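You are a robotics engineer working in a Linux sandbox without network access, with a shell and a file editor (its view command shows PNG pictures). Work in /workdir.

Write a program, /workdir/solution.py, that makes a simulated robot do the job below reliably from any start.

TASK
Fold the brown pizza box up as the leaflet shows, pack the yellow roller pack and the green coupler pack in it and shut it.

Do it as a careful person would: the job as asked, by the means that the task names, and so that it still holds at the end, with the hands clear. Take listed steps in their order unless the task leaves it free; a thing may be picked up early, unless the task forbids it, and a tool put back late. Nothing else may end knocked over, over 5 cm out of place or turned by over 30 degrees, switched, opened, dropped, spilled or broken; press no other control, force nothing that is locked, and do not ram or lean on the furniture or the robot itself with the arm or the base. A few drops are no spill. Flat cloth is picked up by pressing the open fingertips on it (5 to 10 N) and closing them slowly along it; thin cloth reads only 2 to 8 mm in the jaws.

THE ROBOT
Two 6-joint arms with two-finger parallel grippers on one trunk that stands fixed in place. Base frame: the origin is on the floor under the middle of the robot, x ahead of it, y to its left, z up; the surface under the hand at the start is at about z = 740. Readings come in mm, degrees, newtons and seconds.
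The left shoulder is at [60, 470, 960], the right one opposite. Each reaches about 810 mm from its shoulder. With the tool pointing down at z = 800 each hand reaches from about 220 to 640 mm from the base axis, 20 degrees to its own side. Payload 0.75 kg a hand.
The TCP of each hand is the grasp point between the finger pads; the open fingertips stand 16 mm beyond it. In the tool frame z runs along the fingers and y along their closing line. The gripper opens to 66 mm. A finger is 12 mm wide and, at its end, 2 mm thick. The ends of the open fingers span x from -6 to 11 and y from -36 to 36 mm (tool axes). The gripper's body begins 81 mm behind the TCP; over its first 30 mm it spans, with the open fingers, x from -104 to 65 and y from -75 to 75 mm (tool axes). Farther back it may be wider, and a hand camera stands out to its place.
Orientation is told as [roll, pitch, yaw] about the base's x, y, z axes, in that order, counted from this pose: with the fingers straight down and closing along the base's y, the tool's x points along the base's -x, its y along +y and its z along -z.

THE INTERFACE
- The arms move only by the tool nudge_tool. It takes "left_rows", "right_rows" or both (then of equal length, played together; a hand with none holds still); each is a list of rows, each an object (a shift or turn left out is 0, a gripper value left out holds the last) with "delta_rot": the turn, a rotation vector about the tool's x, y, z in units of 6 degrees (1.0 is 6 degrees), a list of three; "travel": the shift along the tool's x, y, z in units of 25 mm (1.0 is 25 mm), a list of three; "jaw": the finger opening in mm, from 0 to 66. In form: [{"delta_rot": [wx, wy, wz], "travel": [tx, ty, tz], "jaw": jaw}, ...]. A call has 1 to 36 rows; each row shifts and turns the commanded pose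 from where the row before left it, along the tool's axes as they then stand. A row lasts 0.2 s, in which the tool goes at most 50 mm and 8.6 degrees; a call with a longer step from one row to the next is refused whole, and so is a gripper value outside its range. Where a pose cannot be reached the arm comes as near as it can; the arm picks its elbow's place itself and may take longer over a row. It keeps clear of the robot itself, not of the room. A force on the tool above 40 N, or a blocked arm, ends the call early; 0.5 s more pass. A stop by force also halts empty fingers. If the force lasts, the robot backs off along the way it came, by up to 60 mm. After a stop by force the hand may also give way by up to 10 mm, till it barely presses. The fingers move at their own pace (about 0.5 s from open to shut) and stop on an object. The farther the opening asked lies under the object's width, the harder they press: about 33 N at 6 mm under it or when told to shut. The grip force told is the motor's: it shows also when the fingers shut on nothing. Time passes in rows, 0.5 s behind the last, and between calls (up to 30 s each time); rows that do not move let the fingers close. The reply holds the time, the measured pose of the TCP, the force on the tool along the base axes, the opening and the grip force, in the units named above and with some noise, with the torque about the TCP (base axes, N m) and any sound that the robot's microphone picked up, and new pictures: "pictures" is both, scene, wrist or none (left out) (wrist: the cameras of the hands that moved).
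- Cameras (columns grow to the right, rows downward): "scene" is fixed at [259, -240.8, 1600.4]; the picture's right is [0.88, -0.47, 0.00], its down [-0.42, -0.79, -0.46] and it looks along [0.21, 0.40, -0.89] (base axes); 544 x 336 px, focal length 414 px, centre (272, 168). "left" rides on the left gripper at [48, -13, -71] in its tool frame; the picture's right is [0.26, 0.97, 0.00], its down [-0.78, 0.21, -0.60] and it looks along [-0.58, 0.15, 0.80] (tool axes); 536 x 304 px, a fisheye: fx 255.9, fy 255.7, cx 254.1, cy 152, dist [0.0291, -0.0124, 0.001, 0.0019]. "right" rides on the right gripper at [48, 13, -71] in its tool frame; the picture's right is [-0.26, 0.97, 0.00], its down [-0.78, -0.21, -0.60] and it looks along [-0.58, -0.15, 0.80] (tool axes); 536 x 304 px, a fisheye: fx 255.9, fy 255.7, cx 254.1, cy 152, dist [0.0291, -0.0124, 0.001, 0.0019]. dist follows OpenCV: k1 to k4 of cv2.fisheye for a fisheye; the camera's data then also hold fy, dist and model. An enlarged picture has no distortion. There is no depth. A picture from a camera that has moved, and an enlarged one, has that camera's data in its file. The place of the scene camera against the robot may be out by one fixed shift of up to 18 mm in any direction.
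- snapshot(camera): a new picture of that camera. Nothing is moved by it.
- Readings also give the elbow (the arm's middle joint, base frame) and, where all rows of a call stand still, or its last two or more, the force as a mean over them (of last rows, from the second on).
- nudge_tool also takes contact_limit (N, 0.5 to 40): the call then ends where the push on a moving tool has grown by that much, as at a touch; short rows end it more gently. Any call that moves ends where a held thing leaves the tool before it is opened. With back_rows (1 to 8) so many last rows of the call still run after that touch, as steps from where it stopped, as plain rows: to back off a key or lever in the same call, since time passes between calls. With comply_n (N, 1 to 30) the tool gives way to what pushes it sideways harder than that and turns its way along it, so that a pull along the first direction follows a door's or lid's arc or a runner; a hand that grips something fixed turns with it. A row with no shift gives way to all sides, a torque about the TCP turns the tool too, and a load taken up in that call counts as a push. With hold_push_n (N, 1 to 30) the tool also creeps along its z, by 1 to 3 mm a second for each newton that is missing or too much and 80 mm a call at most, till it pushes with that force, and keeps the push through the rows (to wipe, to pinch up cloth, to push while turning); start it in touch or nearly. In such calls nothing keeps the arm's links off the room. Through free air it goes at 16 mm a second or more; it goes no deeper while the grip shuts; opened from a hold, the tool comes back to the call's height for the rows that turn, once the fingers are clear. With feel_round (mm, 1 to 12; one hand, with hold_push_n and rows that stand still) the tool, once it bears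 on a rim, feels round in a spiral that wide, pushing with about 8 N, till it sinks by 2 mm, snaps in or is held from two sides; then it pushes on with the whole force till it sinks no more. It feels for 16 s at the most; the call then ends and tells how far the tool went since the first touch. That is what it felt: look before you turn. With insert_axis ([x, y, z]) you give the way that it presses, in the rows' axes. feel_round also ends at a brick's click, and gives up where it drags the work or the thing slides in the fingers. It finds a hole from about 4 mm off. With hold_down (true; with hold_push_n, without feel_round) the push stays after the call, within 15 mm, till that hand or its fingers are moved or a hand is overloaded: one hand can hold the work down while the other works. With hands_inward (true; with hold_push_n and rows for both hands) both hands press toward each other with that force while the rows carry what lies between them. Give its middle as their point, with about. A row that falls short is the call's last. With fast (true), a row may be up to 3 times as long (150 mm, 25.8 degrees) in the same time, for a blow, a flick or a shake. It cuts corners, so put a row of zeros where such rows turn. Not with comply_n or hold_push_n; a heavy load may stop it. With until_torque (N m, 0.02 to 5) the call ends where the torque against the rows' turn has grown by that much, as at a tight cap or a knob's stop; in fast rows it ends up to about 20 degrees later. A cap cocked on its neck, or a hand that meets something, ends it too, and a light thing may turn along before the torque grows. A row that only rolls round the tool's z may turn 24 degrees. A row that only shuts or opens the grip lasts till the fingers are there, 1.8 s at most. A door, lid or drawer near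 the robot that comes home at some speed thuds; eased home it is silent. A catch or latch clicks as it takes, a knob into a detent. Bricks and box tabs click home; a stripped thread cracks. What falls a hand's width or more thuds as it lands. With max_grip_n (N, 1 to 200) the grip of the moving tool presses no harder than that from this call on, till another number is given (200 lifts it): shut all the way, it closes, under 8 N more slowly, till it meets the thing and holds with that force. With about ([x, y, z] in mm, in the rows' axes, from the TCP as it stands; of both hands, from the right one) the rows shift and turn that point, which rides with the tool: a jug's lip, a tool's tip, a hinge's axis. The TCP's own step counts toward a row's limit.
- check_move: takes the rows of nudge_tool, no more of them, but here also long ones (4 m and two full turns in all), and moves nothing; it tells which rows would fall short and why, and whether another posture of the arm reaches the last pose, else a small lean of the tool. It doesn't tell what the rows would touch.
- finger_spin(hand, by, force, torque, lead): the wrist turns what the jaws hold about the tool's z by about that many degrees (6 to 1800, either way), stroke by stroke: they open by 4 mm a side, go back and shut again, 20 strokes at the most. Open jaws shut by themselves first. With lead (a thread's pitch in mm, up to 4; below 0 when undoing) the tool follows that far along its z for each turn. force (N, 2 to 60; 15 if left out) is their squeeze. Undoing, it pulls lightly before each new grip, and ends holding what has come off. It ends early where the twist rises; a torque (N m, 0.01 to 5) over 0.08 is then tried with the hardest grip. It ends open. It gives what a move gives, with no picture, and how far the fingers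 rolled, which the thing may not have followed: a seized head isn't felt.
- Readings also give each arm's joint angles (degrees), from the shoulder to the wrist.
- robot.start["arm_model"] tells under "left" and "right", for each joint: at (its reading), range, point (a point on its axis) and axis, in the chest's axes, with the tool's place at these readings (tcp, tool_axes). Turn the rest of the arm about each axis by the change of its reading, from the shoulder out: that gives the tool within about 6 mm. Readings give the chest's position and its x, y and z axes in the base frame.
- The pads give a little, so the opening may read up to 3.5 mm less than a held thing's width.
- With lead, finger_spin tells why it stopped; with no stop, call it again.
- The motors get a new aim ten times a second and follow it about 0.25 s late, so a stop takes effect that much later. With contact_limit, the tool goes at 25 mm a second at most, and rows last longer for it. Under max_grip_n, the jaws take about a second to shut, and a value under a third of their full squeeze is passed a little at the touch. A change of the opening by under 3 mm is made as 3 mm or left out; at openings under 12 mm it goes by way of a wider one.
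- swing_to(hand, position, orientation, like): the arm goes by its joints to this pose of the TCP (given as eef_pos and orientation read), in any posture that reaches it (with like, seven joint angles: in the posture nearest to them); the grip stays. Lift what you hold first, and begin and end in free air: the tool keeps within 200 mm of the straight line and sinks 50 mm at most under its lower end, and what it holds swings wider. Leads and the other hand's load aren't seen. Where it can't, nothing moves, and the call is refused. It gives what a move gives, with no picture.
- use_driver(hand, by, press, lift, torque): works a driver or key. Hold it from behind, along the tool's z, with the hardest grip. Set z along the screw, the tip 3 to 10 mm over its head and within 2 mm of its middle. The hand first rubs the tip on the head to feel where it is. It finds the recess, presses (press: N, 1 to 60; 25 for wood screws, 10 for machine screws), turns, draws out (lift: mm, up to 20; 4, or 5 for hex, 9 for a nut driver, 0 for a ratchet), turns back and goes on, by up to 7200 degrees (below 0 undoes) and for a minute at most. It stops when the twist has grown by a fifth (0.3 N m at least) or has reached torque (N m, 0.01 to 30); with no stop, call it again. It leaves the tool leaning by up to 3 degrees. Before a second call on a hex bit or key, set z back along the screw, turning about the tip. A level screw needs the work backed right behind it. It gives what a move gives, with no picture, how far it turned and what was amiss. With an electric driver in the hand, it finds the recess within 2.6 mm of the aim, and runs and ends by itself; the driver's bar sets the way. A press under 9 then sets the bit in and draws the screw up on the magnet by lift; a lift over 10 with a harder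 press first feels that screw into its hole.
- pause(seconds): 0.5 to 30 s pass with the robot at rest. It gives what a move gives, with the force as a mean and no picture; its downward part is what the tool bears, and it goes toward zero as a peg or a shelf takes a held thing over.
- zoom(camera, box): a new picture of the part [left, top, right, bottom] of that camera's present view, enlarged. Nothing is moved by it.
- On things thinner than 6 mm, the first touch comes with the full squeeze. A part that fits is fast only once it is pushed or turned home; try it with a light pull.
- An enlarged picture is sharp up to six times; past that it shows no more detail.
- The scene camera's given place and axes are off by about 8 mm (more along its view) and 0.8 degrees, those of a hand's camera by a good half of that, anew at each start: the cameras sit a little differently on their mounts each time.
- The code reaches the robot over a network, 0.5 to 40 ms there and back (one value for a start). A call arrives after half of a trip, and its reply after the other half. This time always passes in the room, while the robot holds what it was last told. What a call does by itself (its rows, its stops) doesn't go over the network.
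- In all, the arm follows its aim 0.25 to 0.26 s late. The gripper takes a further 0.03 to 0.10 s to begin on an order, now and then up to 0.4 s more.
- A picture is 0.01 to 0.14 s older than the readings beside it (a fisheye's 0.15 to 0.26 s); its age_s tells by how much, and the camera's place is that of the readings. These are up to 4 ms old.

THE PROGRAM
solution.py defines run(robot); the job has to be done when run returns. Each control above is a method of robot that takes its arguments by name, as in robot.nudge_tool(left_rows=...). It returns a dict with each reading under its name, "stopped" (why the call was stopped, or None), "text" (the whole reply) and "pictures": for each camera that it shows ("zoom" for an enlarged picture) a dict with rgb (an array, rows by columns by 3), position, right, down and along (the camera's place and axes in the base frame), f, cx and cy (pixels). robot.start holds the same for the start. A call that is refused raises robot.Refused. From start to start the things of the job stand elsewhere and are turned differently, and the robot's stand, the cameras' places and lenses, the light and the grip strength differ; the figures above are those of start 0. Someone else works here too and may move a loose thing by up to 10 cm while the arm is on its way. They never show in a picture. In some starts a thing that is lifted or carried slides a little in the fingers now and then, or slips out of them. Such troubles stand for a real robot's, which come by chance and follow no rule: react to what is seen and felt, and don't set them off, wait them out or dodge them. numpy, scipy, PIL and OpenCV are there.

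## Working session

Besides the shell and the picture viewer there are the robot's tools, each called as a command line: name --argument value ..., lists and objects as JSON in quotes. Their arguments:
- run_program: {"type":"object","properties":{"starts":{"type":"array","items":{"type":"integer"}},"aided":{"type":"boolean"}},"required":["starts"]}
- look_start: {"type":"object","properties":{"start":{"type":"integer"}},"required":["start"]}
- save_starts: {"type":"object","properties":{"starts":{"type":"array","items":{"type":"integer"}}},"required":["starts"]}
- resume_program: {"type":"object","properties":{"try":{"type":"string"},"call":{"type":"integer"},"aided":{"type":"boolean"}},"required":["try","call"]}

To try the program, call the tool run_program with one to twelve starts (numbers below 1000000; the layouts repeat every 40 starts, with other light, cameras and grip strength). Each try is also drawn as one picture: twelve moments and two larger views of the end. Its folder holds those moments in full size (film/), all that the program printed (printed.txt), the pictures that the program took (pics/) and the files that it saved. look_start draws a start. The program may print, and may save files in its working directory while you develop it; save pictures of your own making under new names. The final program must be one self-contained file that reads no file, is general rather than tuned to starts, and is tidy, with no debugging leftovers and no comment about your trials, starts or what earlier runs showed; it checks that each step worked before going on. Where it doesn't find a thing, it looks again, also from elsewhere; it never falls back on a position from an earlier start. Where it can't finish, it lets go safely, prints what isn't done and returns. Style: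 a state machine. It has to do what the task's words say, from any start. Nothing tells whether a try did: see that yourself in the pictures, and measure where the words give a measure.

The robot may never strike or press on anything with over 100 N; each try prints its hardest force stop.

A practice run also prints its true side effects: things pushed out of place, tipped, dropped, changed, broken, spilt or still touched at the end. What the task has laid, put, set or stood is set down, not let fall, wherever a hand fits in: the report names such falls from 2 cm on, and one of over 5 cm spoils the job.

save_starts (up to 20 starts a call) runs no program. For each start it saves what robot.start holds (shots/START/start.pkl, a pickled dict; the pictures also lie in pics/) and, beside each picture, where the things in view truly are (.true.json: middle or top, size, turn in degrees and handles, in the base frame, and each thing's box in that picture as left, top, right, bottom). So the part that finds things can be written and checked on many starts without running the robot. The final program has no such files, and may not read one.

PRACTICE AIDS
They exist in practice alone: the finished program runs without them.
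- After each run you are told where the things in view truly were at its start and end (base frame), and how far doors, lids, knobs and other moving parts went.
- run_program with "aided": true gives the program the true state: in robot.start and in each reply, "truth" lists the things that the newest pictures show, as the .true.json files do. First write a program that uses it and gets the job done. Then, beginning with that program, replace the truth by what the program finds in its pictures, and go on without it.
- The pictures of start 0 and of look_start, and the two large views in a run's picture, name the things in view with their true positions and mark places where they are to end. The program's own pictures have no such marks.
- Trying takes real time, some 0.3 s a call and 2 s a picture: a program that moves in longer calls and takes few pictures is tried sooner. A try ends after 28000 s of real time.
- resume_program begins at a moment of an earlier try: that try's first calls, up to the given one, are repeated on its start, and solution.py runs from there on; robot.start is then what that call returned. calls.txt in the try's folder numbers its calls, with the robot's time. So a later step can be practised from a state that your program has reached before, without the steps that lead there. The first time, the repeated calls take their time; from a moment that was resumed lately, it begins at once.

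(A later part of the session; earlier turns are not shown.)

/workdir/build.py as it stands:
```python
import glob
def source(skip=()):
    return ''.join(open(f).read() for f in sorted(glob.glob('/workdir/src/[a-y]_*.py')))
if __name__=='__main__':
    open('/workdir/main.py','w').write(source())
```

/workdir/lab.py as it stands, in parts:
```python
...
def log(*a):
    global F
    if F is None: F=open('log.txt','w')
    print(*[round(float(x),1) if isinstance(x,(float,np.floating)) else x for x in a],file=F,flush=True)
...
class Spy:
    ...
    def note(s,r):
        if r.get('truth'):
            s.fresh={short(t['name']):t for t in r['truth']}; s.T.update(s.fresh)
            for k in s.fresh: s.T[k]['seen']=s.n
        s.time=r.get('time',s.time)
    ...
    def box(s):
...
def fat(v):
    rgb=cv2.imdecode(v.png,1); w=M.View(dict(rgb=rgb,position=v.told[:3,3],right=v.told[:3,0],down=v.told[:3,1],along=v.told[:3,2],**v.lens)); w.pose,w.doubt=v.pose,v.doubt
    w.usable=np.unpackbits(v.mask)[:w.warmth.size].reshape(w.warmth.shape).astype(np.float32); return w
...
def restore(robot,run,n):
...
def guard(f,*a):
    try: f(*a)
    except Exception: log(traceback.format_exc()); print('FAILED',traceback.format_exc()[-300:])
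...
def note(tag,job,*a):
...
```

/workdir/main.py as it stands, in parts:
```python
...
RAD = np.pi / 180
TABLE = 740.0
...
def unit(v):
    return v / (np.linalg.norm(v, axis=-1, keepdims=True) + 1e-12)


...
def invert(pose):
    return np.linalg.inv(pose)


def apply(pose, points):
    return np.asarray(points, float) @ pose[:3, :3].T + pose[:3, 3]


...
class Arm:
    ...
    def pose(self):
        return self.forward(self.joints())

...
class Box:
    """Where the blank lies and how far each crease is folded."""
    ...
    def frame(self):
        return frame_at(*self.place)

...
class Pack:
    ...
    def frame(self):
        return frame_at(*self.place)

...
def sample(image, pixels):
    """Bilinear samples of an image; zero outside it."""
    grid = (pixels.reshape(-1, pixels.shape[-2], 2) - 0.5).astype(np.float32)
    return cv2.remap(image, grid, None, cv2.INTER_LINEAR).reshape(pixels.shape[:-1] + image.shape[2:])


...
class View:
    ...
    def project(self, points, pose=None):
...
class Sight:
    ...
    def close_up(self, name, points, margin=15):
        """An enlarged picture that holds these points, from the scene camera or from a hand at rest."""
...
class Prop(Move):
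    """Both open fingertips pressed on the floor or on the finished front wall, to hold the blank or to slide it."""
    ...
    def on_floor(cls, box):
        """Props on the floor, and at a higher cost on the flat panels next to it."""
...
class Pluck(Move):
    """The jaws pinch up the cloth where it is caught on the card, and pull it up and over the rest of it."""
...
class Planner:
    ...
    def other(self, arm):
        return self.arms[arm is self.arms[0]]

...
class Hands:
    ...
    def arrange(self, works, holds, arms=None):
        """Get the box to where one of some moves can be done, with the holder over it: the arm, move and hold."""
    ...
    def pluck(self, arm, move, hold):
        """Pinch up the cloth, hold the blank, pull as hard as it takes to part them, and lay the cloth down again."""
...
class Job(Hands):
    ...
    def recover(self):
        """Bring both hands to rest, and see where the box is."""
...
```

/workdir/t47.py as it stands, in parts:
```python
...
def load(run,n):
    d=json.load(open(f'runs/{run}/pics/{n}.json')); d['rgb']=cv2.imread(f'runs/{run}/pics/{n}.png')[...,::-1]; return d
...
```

```bash
cd /workdir; cp sol_113.py solution.py; cut -c1-260 runs/115_start136/log.txt | head -60; sed -n 1,150p src/b_arm.py | grep -n "def \|^[A-Z_, ]* =" ; grep -n "def follow" -A48 src/b_arm.py
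```

```text
== 0 prepare t 0 0
prepared [269.8 153.1 -33.4] err [-5.2 -5.9 -0.4] 12 [157, 141, 154]
== 75 free_blank t 107 99
plan 12.3 [269.8 153.1 -33.4] left Pluck  tip[ 69 298   3] z[  0   0 -10] y[-8  6  0] crowd 0.0 hold  tip[ 40 -55   6] z[ -3   2 -10] y[-5 -9  0]
  78 look [270.  153.1 -33.4] err [-4.8 -5.9 -0.1] fit  
     84 pressed l e [2 1 0] g 43.9 F 14 4.1 F [ 7.2 -1.7 11.7] K [ 6.6 -1.9  3.5] sag [-4.2  1.  11.5]
     92 pressed r e [0 2 0] g 65.3 F 26 3.0 F [ 5.5 13.1 21.4] K [ 9.9 20.5 12.6] sag [ -5.3 -10.3  11.4]
     96 wait l e [  3 -14  -3] g 2.1 F 13 [] 7.3
     97 wait l e [  5 -13  -3] g 2.1 F 14 [] 11.1
     98 wait l e [  7 -12  -2] g 2.1 F 17 [] 14.0
     99 wait l e [  7 -12  -2] g 2.1 F 16 [] 14.0
     100 wait l e [  8 -12  -2] g 2.1 F 18 [] 14.0
     101 wait l e [  8 -12  -2] g 2.1 F 15 [] 14.0
  ! 105 nudge_tool stopped in row 2 (right hand): the force on the tool passed its limit at 40 N (the readings are from after the stop); the commanded pose is now the measured one
  117 look [309.5 166.2 -30.9] err [-4.5 -5.8  0.1] fit  
TROUBLE stopped in row 2 (right hand): the force on the tool passed its limit at 40 N (the readings are from after the stop); the commanded pose is now the measured one
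== 117 prepare t 182 316
prepared [304.2 163.1 -31.5] err [-9.8 -8.9 -0.5] 6 [128, 89, 110]
== 192 free_blank t 278 414
plan 12.2 [304.2 163.1 -31.5] left Pluck  tip[ 89 308   3] z[  0   0 -10] y[-8  6  0] crowd 0.0 hold  tip[ 40 -55   6] z[  0   3 -10] y[-10   0   0]
  195 look [303.7 162.7 -31.5] err [-10.5  -9.3  -0.5] fit  
     200 pressed l e [1 1 0] g 44.2 F 18 2.6 F [ 3.5 -0.4 17.8] K [10.5 -2.   4.7] sag [-6.3  1.1 11.3]
     208 pressed r e [ 3 -4  0] g 66.0 F 19 4.2 F [ 3.6  7.7 17.5] K [ -7.7 -16.8  13.4] sag [ -4.8 -10.5  11.4]
     212 wait l e [ 1 -8 -3] g 2.3 F 10 [] 3.9
     214 wait l e [  6 -13  -4] g 2.3 F 13 [] 9.4
     215 wait l e [  5 -11  -4] g 2.3 F 18 [] 12.3
     217 wait l e [ 11 -13  -1] g 2.3 F 21 [] 14.0
     218 wait l e [ 10 -13  -2] g 2.3 F 16 [] 14.0
     219 wait l e [  8 -12  -3] g 2.3 F 17 [] 14.0
  ! 223 nudge_tool stopped in row 1 (right hand): the force on the tool passed its limit at 40 N (the readings are from after the stop); the commanded pose is now the measured one
  235 look [315.4 180.2 -34.1] err [-9.6 -8.8 -1.1] fit  
TROUBLE stopped in row 1 (right hand): the force on the tool passed its limit at 40 N (the readings are from after the stop); the commanded pose is now the measured one
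== 235 prepare t 351 624
prepared [315.3 175.6 -33.7] err [ -9.7 -13.4  -0.7] 7 [166, 120, 122]
== 310 free_blank t 447 721
plan 12.7 [315.3 175.6 -33.7] left Pluck  tip[ 75 295   3] z[  0   0 -10] y[-8  6  0] crowd 0.0 hold  tip[ 40 -25   7] z[-3  5 -8] y[9 5 0]
  313 look [315.3 175.5 -33.7] err [ -9.9 -13.3  -0.2] fit  
     319 pressed l e [-1 -1  0] g 44.2 F 16 -1.6 F [-3.5 -0.2 16.1] K [-6. -0.  6.] sag [-6.1  1.1 11.3]
     327 pressed r e [ 0 -4  1] g 65.8 F 21 2.6 F [ 4.9  9.3 17.7] K [ -6.2 -10.1  19.5] sag [-5.6 -9.6 11.8]
     330 wait l e [  4 -14  -1] g 2.9 F 18 [] 5.3
     331 wait l e [  7 -14   0] g 2.9 F 17 [] 8.7
     332 wait l e [  9 -13   1] g 2.9 F 18 [] 11.9
     333 wait l e [ 10 -13   1] g 2.9 F 21 [] 14.0
     334 wait l e [ 10 -13   0] g 2.9 F 20 [] 14.0
     335 wait l e [ 10 -13   0] g 2.9 F 17 [] 14.0
     341 insist l e [ 17 -35  -5] g 2.9 F 30 [] 14.0
     342 insist l e [ 20 -42  -5] g 2.9 F 31 [] 14.0
  ! 343 nudge_tool stopped in row 2 (left hand): the arm was blocked; the commanded pose is now the measured one
  355 look [348.2 190.2 -34.2] err [-10.8 -13.8  -0.2] fit  
TROUBLE stopped in row 2 (left hand): the arm was blocked; the commanded pose is now the measured one
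== 355 prepare t 534 1010
prepared [351.7 194.6 -33.8] err [ -8.3 -11.4  -0.8] 3 [133, 82, 139]
TROUBLE the pictures of the blank do not agree
== 427 prepare t 641 1148
prepared [350.5 196.7 -33.3] err [-9.5 -9.3 -0.3] 3 [140, 83, 141]
TROUBLE the pictures of the blank do not agree
== 499 prepare t 761 1255
prepared [356.  198.  -33.1] err [-4.  -8.  -0.1] 4 [134, 79, 142]
TROUBLE the pictures of the blank do not agree
== 571 prepare t 880 1363
5:UPPER_ARM = np.array([59.55, 0.0, 300.0])
6:FOREARM, HAND = 300.0, 199.7
7:FLANGE = turn(Y, 90)
8:LOWEST = np.array([-170, -95, 26, -165, 18, -168])
9:HIGHEST = np.array([170, 67, 162, 165, 120, 168])
10:EASY_LOW = np.array([-170, -60, 52, -120, 33, -145])
11:EASY_HIGH = np.array([170, 60, 140, 120, 105, 145])
12:STIFFNESS = np.array([130, 265, 227, 30, 37, 10]) * RAD * 1000    # N mm for a degree
13:PLAY = np.array([0.04, 0.18, 0.1, 0.06, 0.05, 0.03])              # how far a link trails its motor
14:MOST_FELT = 29.0
15:OPEN = 66.0
16:TIP_X, TIP_Z, TIP_HALF = 4.2, 16.0, 5.8                           # the fingers' ends in the tool frame
19:def stretch(q):
24:def friction(q):
29:def sag(q):
33:def tip(y=0.0):
38:def tool_at(point, attitude, y=0.0):
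46:    def __init__(self, link, name):
63:    def chain(self, q):
72:    def forward(self, q):
75:    def inverse(self, poses):
94:    def strain(self, poses):
102:    def leverage(self, q):
109:    def lag(self, at=0.0):
113:    def softness(self, at=0.0):
119:    def reading(self):
123:    def joints(self):
129:    def pose(self):
132:    def eye(self, pose):
135:    def goal(self):
138:    def gap(self):
141:    def resting(self):
144:    def limbs(self):
182:    def follow(self, path, push=(0, 0, 0), at=0.0, rest=0, **options):
183-        """Play a list of (true joint angles, opening), pushing at tip(at) with one force, or one for each."""
184-        if not np.isfinite([q for q, _ in path]).all():
185-            raise Failure(f"the {self.name} hand cannot reach far enough")
186-        targets, start = [], self.load
187-        for k, ((q, jaw), force) in enumerate(zip(path, np.broadcast_to(push, (len(path), 3)))):
188-            motion = q - self.aim
189-            if abs(motion).max() > 1e-3:
190-                self.drag = np.tanh(motion / max(0.02, 0.06 * abs(motion).max()))
191-            wrench = np.r_[force, np.cross(self.forward(q)[:3, :3] @ tip(at), force)]
192-            self.load = start + (wrench - start) * min(1.0, (k + 1) / min(2, len(path)))
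193-            self.aim = q
194-            targets.append({self: (self.feed(q), jaw)})
195-            if self.holder:
196-                targets[-1][self.holder] = self.holder.meet(self.load[:3], apply(self.goal(), tip(at))), OPEN
197-        self.link.send(targets + targets[-1:] * rest, **options)
198-
199-    def move(self, way, mm=10.0, degrees=4.0, push=(0, 0, 0), **options):
200-        """Go along straight lines through poses, or (pose, opening) pairs, so far in a row."""
201-        way = way if isinstance(way, list) else [way]
202-        path, forces, pose, jaw = [], [], self.goal(), self.jaw
203-        for item, force in zip(way, np.broadcast_to(push, (len(way), 3))):
204-            end, end_jaw = item if isinstance(item, tuple) else (item, jaw)
205-            step = untwist(invert(pose) @ end)
206-            count = int(max(np.linalg.norm(step[:3]) / mm, np.linalg.norm(step[3:]) / degrees) - 1e-3) + 1
207-            for share in np.arange(1, count + 1) / count:
208-                path.append((self.inverse(blend(pose, end, share)), jaw + share * (end_jaw - jaw)))
209-                forces.append(force)
210-            pose, jaw = end, end_jaw
211-        self.follow(path, forces, **options)
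212-
213-    def grip(self, jaw, rows=3, **options):
214-        self.link.send([{self: (self.inverse(self.command), jaw)}] * rows, **options)
215-
216-    def settle(self, tolerance=1.0, tries=2):
217-        """Trim away what is left between the aim and the measured pose, in free air."""
218-        for _ in range(tries):
219-            error = self.aim - self.joints()
220-            miss = untwist(invert(self.pose()) @ self.goal())
221-            if np.linalg.norm(miss[:3]) < tolerance and np.linalg.norm(miss[3:]) < 0.4 * tolerance:
222-                return
223-            sense = np.where(abs(error) > 0.06, np.sign(error), self.drag)
224-            onward = sense * self.drag > 0.5
225-            self.trim += np.where(onward | (abs(self.drag) < 0.5), 0.8, 0.5) * error
226-            self.drag = np.where(onward, sense, 0.8 * sense)
227-            self.link.send([{self: (self.feed(self.aim), self.jaw)}])
228-
229-    def touch_down(self, pose, push, at=0.0):
230-        """Put tip(at) down on the table in a pose; returns the shift from that pose to where it meets the table."""
```

```bash
cd /workdir; cat > t34.py <<'E'
from lab import *
out=[]
for f in sys.argv[1:]:
    vals,views=pickle.load(open(f,'rb')); box=Box(vals); views=[fat(v) for v in views]
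    P=apply(box.frame(),np.array([70,305,3.]))
    def q(v):
        px=v.project(P[None])[0]; h,w=v.warmth.shape
        ok=60<px[0]<w-60 and 30<px[1]<h-80 and v.usable[int(px[1]),int(px[0])]>0
        return np.linalg.norm(v.pose[:3,3]-P)+(0 if ok else 1e4)
    row=[]
    for v in sorted(views,key=q)[:2]:
        g=np.mgrid[400:230:-0.6,-30:170:0.6]; pts=apply(box.frame(),np.dstack([g[1],g[0],np.full(g[0].shape,3.)]))
        row.append(np.uint8(sample(v.rgb,v.project(pts))))
    out.append(np.vstack(row))
cv2.imwrite('view/m2.png',np.hstack(out)[...,::-1])
E
python3 t34.py $(ls runs/115_start136/survey*.pkl | head -4)
```

```text
(no output)
```

View /workdir/view/m2.png

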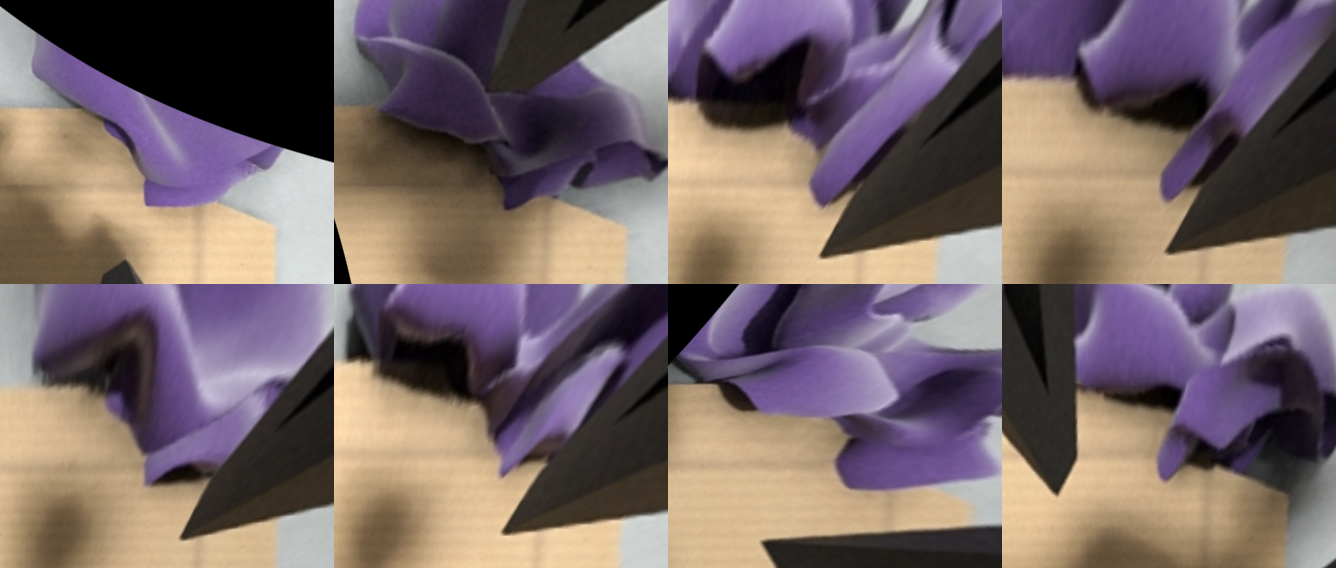

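```bash
cd /workdir; sed -n 150,181p src/b_arm.py; sed -n 55,60p lab.py | cut -c1-200; cat > exp_pluck.py <<'E'
import sys; sys.path.insert(0,'/workdir')
from lab import *
import lab
def trial(robot,run,n,pull,rise=42,hold_meet=True):
    OPT.update(verbose=True,override=False)
    def body():
        job=restore(robot,run,n); box=job.box
        end,further=apply(invert(box.frame()),np.c_[job.planner.room.snag,(TABLE+2,)*2]); along=unit(further-end); heading=np.arctan2(along[1],along[0])/RAD
        log('end',end,'heading',heading)
        works=[Pluck(box,end+12*along,heading+flip,lean,pull) for flip,lean in product((0,180),(0,-15,15))]
        arm,move,hold=job.arrange(works,Prop.on_floor(box))
        ins=job.insist
        def insist(*a,**k):
            if hold_meet: arm.holder=job.planner.other(arm)
            try: ins(*a,**k)
            finally: arm.holder=None
        job.insist=insist
        try: job.pluck(arm,move,hold)
        except Failure as e: log('FAIL',e)
        job.recover()
        v=job.sight.close_up('left',apply(job.box.frame(),np.array([[-20,230,0],[170,400,0]])),10); cv2.imwrite('after.png',v.rgb[...,::-1].astype(np.uint8))
    guard(body)
E
cat > solution.py <<'E'
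import sys; sys.path.insert(0,'/workdir')
from exp_pluck import *
def run(robot): trial(robot,'115_start136/',75,0)
E
```

```text
        parts = [(a, b, 48) for a, b in zip(joints[1:4], joints[2:5])]
        parts += [(*apply(frames[-1], ends), radius) for *ends, radius in hand]
        return np.vstack([np.c_[np.linspace(a, b, 10), np.full(10, radius)] for a, b, radius in parts])

    def anchor(self, pose):
        """Swing to a pose as it is read, which makes the commanded pose known."""
        angles = Rotation.from_matrix((pose @ DOWN)[:3, :3]).as_euler("xyz", degrees=True)
        self.link.call("swing_to", hand=self.name, position=pose[:3, 3].tolist(), orientation=angles.tolist(),
                       like=list(self.link.state[self.name + "_joint angles"]))
        self.command, self.trim, self.drag, self.load = pose, np.zeros(6), np.zeros(6), np.zeros(6)
        self.aim, self.known = self.joints(), True

    def slacken(self):
        """Take the measured pose for the commanded one, as the robot does at a stop."""
        read = self.inverse(self.reading())
        self.command, self.known = self.forward(read - 0.85 * sag(read)), False

    def feed(self, q):
        """The command for joint angles, eased where friction and load together would read too much force."""
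        leverage = self.leverage(q)
        torques = (friction(q) + PLAY) * self.drag * STIFFNESS + leverage @ self.load
        felt = np.linalg.norm(np.linalg.solve(leverage, torques)[:3])
        return q - self.offset + self.trim - sag(q) + torques / STIFFNESS / max(1.0, felt / MOST_FELT)

    def meet(self, force, point):
        """The command with which the fingertips, pressed on the work, meet the level part of a push at a point."""
        lever, level = self.goal()[:3, :3] @ tip(), -0.85 * force * (1, 1, 0)
        couple = np.clip(np.cross(point - apply(self.goal(), tip()), level)[2], -500, 500)
        total = level + self.load[2] * Z
        self.load = np.r_[total, np.cross(lever, total) + couple * Z]
        return self.feed(self.aim)

def restore(robot,run,n):
    d=loadmark(run,n); job=d['job']; spy=Spy(robot,d['n']); spy.T={**d['T'],**spy.T}; job.link.robot=spy; job.link.arms=job.arms
    if 'left_eef_pos' in robot.start: job.link.state=robot.start
    job.box=M.Box(job.box.values); job.done=getattr(job,"done",[]); job.jamming=getattr(job,"jamming",[]); job.limp=getattr(job,"limp",False); job.sighted=getattr(job,"sighted",None); job.seated=getat
    for a in job.arms: a.holder=None
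    if not hasattr(job.sight,'backdrops'):
```

resume_program --try "115_start136" --call 75 --aided true

```text
start 136: the program ran to its end; ended at 118 s after 0 calls; force stops 0; side effects: none; picture: runs/116_start136/film.png
truly, at the start (base frame, mm): brown pizza box middle [275.0, 159.0, 742.0], turned -33.0 degrees; yellow roller pack middle [414.0, -170.0, 757.0], turned 92.0 degrees; brown pizza box inside top [276.0, 160.0, 743.0], turned -33.0 degrees; green coupler pack middle [304.0, -175.0, 757.0], turned 92.0 degrees; brown pizza box back wall middle [334.0, 249.0, 742.0], turned to 0.1 degrees (shut 90.0, open 0.0); brown pizza box right back ear middle [432.0, 184.0, 742.0], turned to 0.0 degrees (shut 90.0, open 0.0); brown pizza box right side middle [374.0, 94.0, 742.0], turned to -0.0 degrees (shut 90.0, open 0.0); brown pizza box lid middle [391.0, 335.0, 743.0], turned to 0.8 degrees (shut 90.0, open 0.0); brown pizza box right lid wing middle [482.0, 279.0, 743.0], turned to -0.0 degrees (shut 90.0, open 0.0); brown pizza box right front ear middle [314.0, 4.0, 742.0], turned to 0.0 degrees (shut 90.0, open 0.0); small plywood board middle [359.0, -172.0, 744.0], turned 92.0 degrees; brown pizza box left back ear middle [235.0, 313.0, 741.0], turned to 0.0 degrees (shut 90.0, open 0.0); brown pizza box inner wall middle [183.0, 19.0, 742.0], turned to 0.0 degrees (shut 90.0, open 0.0); brown pizza box wall top middle [199.0, 43.0, 742.0], turned to 0.0 degrees (shut 90.0, open 0.0); brown pizza box left side middle [176.0, 224.0, 742.0], turned to -0.0 degrees (shut 90.0, open 0.0); brown pizza box front wall middle [215.0, 68.0, 742.0], turned to -0.0 degrees (shut 90.0, open 0.0)
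truly, at the end (base frame, mm): brown pizza box middle [275.0, 159.0, 742.0], turned -33.0 degrees; yellow roller pack middle [414.0, -170.0, 757.0], turned 92.0 degrees; brown pizza box inside top [276.0, 160.0, 743.0], turned -33.0 degrees; green coupler pack middle [304.0, -175.0, 757.0], turned 92.0 degrees; cross coupler middle [445.0, -335.0, 753.0], turned -45.0 degrees; small plywood board middle [359.0, -172.0, 744.0], turned 92.0 degrees; nylon spacer middle [540.0, -330.0, 758.0], turned -90.0 degrees; teal gear motor middle [445.0, -436.0, 758.0], turned -90.0 degrees; nylon spacer middle [540.0, -360.0, 758.0], turned -90.0 degrees; pin rack middle [540.0, -375.0, 747.0], turned -90.0 degrees; brown pizza box left lid wing middle [303.0, 397.0, 743.0], turned to -0.0 degrees (shut 90.0, open 0.0); roller post middle [615.0, -308.0, 760.0], turned -90.0 degrees; roller post middle [615.0, -356.0, 760.0], turned -90.0 degrees; brown pizza box lid flap middle [445.0, 418.0, 744.0], turned to 0.1 degrees (shut 90.0, open 0.0); brown pizza box left back ear middle [235.0, 313.0, 741.0], turned to 0.0 degrees (shut 90.0, open 0.0); brown pizza box right front ear middle [314.0, 4.0, 742.0], turned to 0.0 degrees (shut 90.0, open 0.0)
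truly, parts that move: brown pizza box back wall turns from 90 (shut) to 0 (open) degrees: 0.1 at the start, 0.1 to 0.1 on the way, 0.1 at the end; brown pizza box right back ear turns from 90 (shut) to 0 (open) degrees: 0 at the start, 0 to 0 on the way, 0 at the end; brown pizza box right side turns from 90 (shut) to 0 (open) degrees: -0 at the start, -0 to -0 on the way, -0 at the end; brown pizza box lid turns from 90 (shut) to 0 (open) degrees: 0.8 at the start, 0.8 to 0.8 on the way, 0.8 at the end; brown pizza box right lid wing turns from 90 (shut) to 0 (open) degrees: -0 at the start, -0 to -0 on the way, -0 at the end; brown pizza box right front ear turns from 90 (shut) to 0 (open) degrees: 0 at the start, 0 to 0 on the way, 0 at the end; brown pizza box left back ear turns from 90 (shut) to 0 (open) degrees: 0 at the start, 0 to 0 on the way, 0 at the end; brown pizza box inner wall turns from 90 (shut) to 0 (open) degrees: 0 at the start, 0 to 0 on the way, 0 at the end
FAILED ce, arm, work, hold = self.planner.plan(self.box, works, holds, patience, arms)
                             ~~~~~~~~~~~~~~~~~^^^^^^^^^^^^^^^^^^^^^^^^^^^^^^^^^^^^^^^^
  File "/workdir/main.py", line 1830, in plan
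    raise Failure("the hands cannot reach it")
main.Failure: the hands cannot reach it
```

```bash
cd /workdir; cat > exp_pluck.py <<'E'
import sys; sys.path.insert(0,'/workdir')
from lab import *
import lab
def trial(robot,run,n,pulls):
    OPT.update(verbose=False,override=False)
    def body():
        job=restore(robot,run,n); box=job.box
        end,further=apply(invert(box.frame()),np.c_[job.planner.room.snag,(TABLE+2,)*2]); along=unit(further-end); heading=np.arctan2(along[1],along[0])/RAD
        log('end',end,'heading',heading); ins=job.insist; ims=[]
        for pull in pulls:
            box=job.box; log('PULL',pull)
            works=[Pluck(box,end+12*along,heading+flip,lean,pull) for flip,lean in product((0,180),(0,-15,15))]
            for w in works: w.pushes=(w.pushes[0],0.3*w.pushes[1])
            try:
                arm,move,hold=job.arrange(works,Prop.on_floor(box))
                def insist(*a,**k):
                    arm.holder=job.planner.other(arm); HELD[:]=[arm.holder.pose(),job.box]
                    try: ins(*a,**k); note('dwelt',job,arm)
                    finally: arm.holder=None
                job.insist=insist
                job.pluck(arm,move,hold)
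            except Failure as e: log('FAIL',e)
            job.recover()
            v=job.sight.close_up('left',apply(job.box.frame(),np.array([[-20,230,0],[170,400,0]])),10); ims.append(v.rgb[...,::-1].astype(np.uint8)); cv2.imwrite('after.png',np.hstack([cv2.resize(i,(440,260)) for i in ims]))
    guard(body)
E
cat > solution.py <<'E'
import sys; sys.path.insert(0,'/workdir')
from exp_pluck import *
def run(robot): trial(robot,'115_start136/',75,(20,260,130))
E
```

```text
(no output)
```

resume_program --try "115_start136" --call 75 --aided true

```text
start 136: the program ran to its end; ended at 317 s after 140 calls; force stops 0; side effects: none; picture: runs/117_start136/film.png
truly, at the start (base frame, mm): brown pizza box middle [275.0, 159.0, 742.0], turned -33.0 degrees; yellow roller pack middle [414.0, -170.0, 757.0], turned 92.0 degrees; brown pizza box inside top [276.0, 160.0, 743.0], turned -33.0 degrees; green coupler pack middle [304.0, -175.0, 757.0], turned 92.0 degrees; brown pizza box back wall middle [334.0, 249.0, 742.0], turned to 0.1 degrees (shut 90.0, open 0.0); brown pizza box right back ear middle [432.0, 184.0, 742.0], turned to 0.0 degrees (shut 90.0, open 0.0); brown pizza box right side middle [374.0, 94.0, 742.0], turned to -0.0 degrees (shut 90.0, open 0.0); brown pizza box lid middle [391.0, 335.0, 743.0], turned to 0.8 degrees (shut 90.0, open 0.0); brown pizza box right lid wing middle [482.0, 279.0, 743.0], turned to -0.0 degrees (shut 90.0, open 0.0); brown pizza box right front ear middle [314.0, 4.0, 742.0], turned to 0.0 degrees (shut 90.0, open 0.0); small plywood board middle [359.0, -172.0, 744.0], turned 92.0 degrees; brown pizza box left back ear middle [235.0, 313.0, 741.0], turned to 0.0 degrees (shut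 90.0, open 0.0); brown pizza box inner wall middle [183.0, 19.0, 742.0], turned to 0.0 degrees (shut 90.0, open 0.0); brown pizza box wall top middle [199.0, 43.0, 742.0], turned to 0.0 degrees (shut 90.0, open 0.0); brown pizza box left side middle [176.0, 224.0, 742.0], turned to -0.0 degrees (shut 90.0, open 0.0); brown pizza box front wall middle [215.0, 68.0, 742.0], turned to -0.0 degrees (shut 90.0, open 0.0)
truly, at the end (base frame, mm): brown pizza box middle [291.0, 164.0, 742.0], turned -31.0 degrees; yellow roller pack middle [414.0, -170.0, 757.0], turned 92.0 degrees; brown pizza box inside top [292.0, 166.0, 743.0], turned -31.0 degrees; green coupler pack middle [304.0, -175.0, 757.0], turned 92.0 degrees; cross coupler middle [445.0, -335.0, 753.0], turned -45.0 degrees; small plywood board middle [359.0, -172.0, 744.0], turned 92.0 degrees; nylon spacer middle [540.0, -330.0, 758.0], turned -90.0 degrees; teal gear motor middle [445.0, -436.0, 758.0], turned -90.0 degrees; nylon spacer middle [540.0, -360.0, 758.0], turned -90.0 degrees; brown pizza box left lid wing middle [309.0, 403.0, 745.0], turned to -0.1 degrees (shut 90.0, open 0.0); pin rack middle [540.0, -375.0, 747.0], turned -90.0 degrees; roller post middle [615.0, -308.0, 760.0], turned -90.0 degrees; brown pizza box lid flap middle [450.0, 430.0, 750.0], turned to 1.3 degrees (shut 90.0, open 0.0); roller post middle [615.0, -356.0, 760.0], turned -90.0 degrees; brown pizza box left back ear middle [245.0, 317.0, 742.0], turned to 0.2 degrees (shut 90.0, open 0.0); brown pizza box lid middle [399.0, 346.0, 745.0], turned to 2.6 degrees (shut 90.0, open 0.0)
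truly, parts that move: brown pizza box back wall turns from 90 (shut) to 0 (open) degrees: 0.1 at the start, -2.1 to 7.5 on the way, -0 at the end; brown pizza box right back ear turns from 90 (shut) to 0 (open) degrees: 0 at the start, -0.2 to 1.4 on the way, 1.3 at the end; brown pizza box right side turns from 90 (shut) to 0 (open) degrees: -0 at the start, -0 to 0.7 on the way, 0 at the end; brown pizza box lid turns from 90 (shut) to 0 (open) degrees: 0.8 at the start, 0 to 18.2 on the way, 2.6 at the end; brown pizza box right lid wing turns from 90 (shut) to 0 (open) degrees: -0 at the start, -0 to 2.1 on the way, 1.2 at the end; brown pizza box right front ear turns from 90 (shut) to 0 (open) degrees: 0 at the start, 0 to 2 on the way, 1.2 at the end; brown pizza box left back ear turns from 90 (shut) to 0 (open) degrees: 0 at the start, 0 to 0.2 on the way, 0.2 at the end; brown pizza box inner wall turns from 90 (shut) to 0 (open) degrees: 0 at the start, 0 to 0.3 on the way, 0.2 at the end
```

```bash
cd /workdir; cp sol_113.py solution.py; cut -c1-170 runs/117_start136/log.txt | grep -v " wait " | head -40; cp runs/117_start136/after.png view/m2.png
```

```text
end [ 61.6 288.4   2. ] heading 52.8
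PULL 20
plan 22.2 [269.8 153.1 -33.4] left Pluck  tip[ 69 298   3] z[  0   0 -10] y[-8  6  0] crowd 0.0 hold  tip[40 25  7] z[ 0  5 -8] y[-10   0   0]
  78 look [269.6 152.8 -33.4] err [-5.2 -6.2 -0.1] fit  
     84 pressed l e [3 0 0] g 43.9 F 15 3.9 F [ 7.3 -1.4 12.5] K [ 5.6 -1.4  2.9] sag [-4.2  1.  11.5]
     92 pressed r e [-2  0  0] g 66.0 F 25 2.0 F [ 3.7 10.9 22.4] K [ 9.1 27.7 13.6] sag [ -4.9 -12.4  11.8]
     106 dwelt l e [ 10 -31  -4] g 2.3 F 22 held [10.9 -0.  -0.1] 0.3
  119 look [284.5 153.4 -41.2] err [-4.5 -5.6 -0.2] fit  
PULL 260
plan 11.6 [284.5 153.4 -41.2] left Pluck  tip[ 69 298   3] z[  0   0 -10] y[-8  6  0] crowd 0.0 hold  tip[ 40 -25   6] z[ -2   3 -10] y[-9 -5  0]
  123 look [284.9 154.  -41.2] err [-4.3 -4.8 -0.2] fit  
     129 pressed l e [2 2 0] g 43.7 F 17 4.3 F [ 4.3 -2.2 16.3] K [-9.4  2.9  7.9] sag [-6.2  1.8 11.3]
     137 pressed r e [2 1 0] g 65.8 F 23 2.6 F [ 6.1 11.9 19.2] K [13.  28.  11.5] sag [ -5.7 -12.1  11.4]
  ! 152 nudge_tool stopped in row 2 (left hand): the arm was blocked; the commanded pose is now the measured one
FAIL stopped in row 2 (left hand): the arm was blocked; the commanded pose is now the measured one
  164 look [290.6 122.4 -32. ] err [-4.4 -6.6  0. ] fit  
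PULL 130
plan 24.4 [290.6 122.4 -32. ] left Pluck  tip[ 69 298   3] z[  0   0 -10] y[-8  6  0] crowd 0.0 hold  tip[40 25  7] z[-3  5 -8] y[-9 -5  0]
  168 look [290.4 123.  -32. ] err [-4.6 -5.6 -0.2] fit  
     173 pressed l e [2 1 0] g 44.2 F 16 4.5 F [ 8.  -2.1 13.9] K [-2.7  1.4  5.8] sag [-4.9  1.4 11.4]
     181 pressed r e [2 1 1] g 66.0 F 29 1.3 F [10.1 16.9 21. ] K [ 0.2  0.3 16.8] sag [-5.8 -9.6 11.8]
     201 dwelt l e [ -5 -15  -6] g 2.3 F 20 held [ 4.4 -5.9 -0.2] 0.4
  214 look [286.7 158.2 -30.8] err [-4.3 -5.8  0.2] fit  
```

View /workdir/view/m2.png

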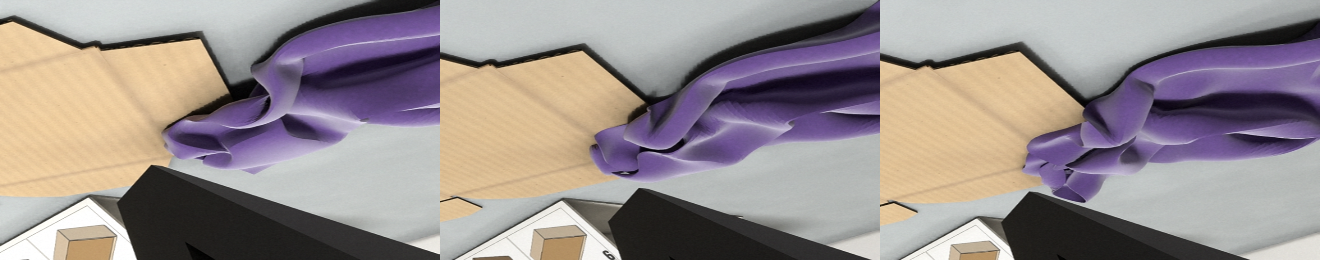

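```bash
cd /workdir; cmp solution.py sol_113.py && cmp solution.py runs/114_start156/solution.py && cmp solution.py runs/113_start124/solution.py && echo "final file = the file of the last 24 unaided tries"; python3 -c "import ast;ast.parse(open('solution.py').read())"; grep -c "lab\b\|pickle\|truth" solution.py; tail -3 solution.py
```

```text
final file = the file of the last 24 unaided tries
0

def run(robot):
    Job(robot).run()
```

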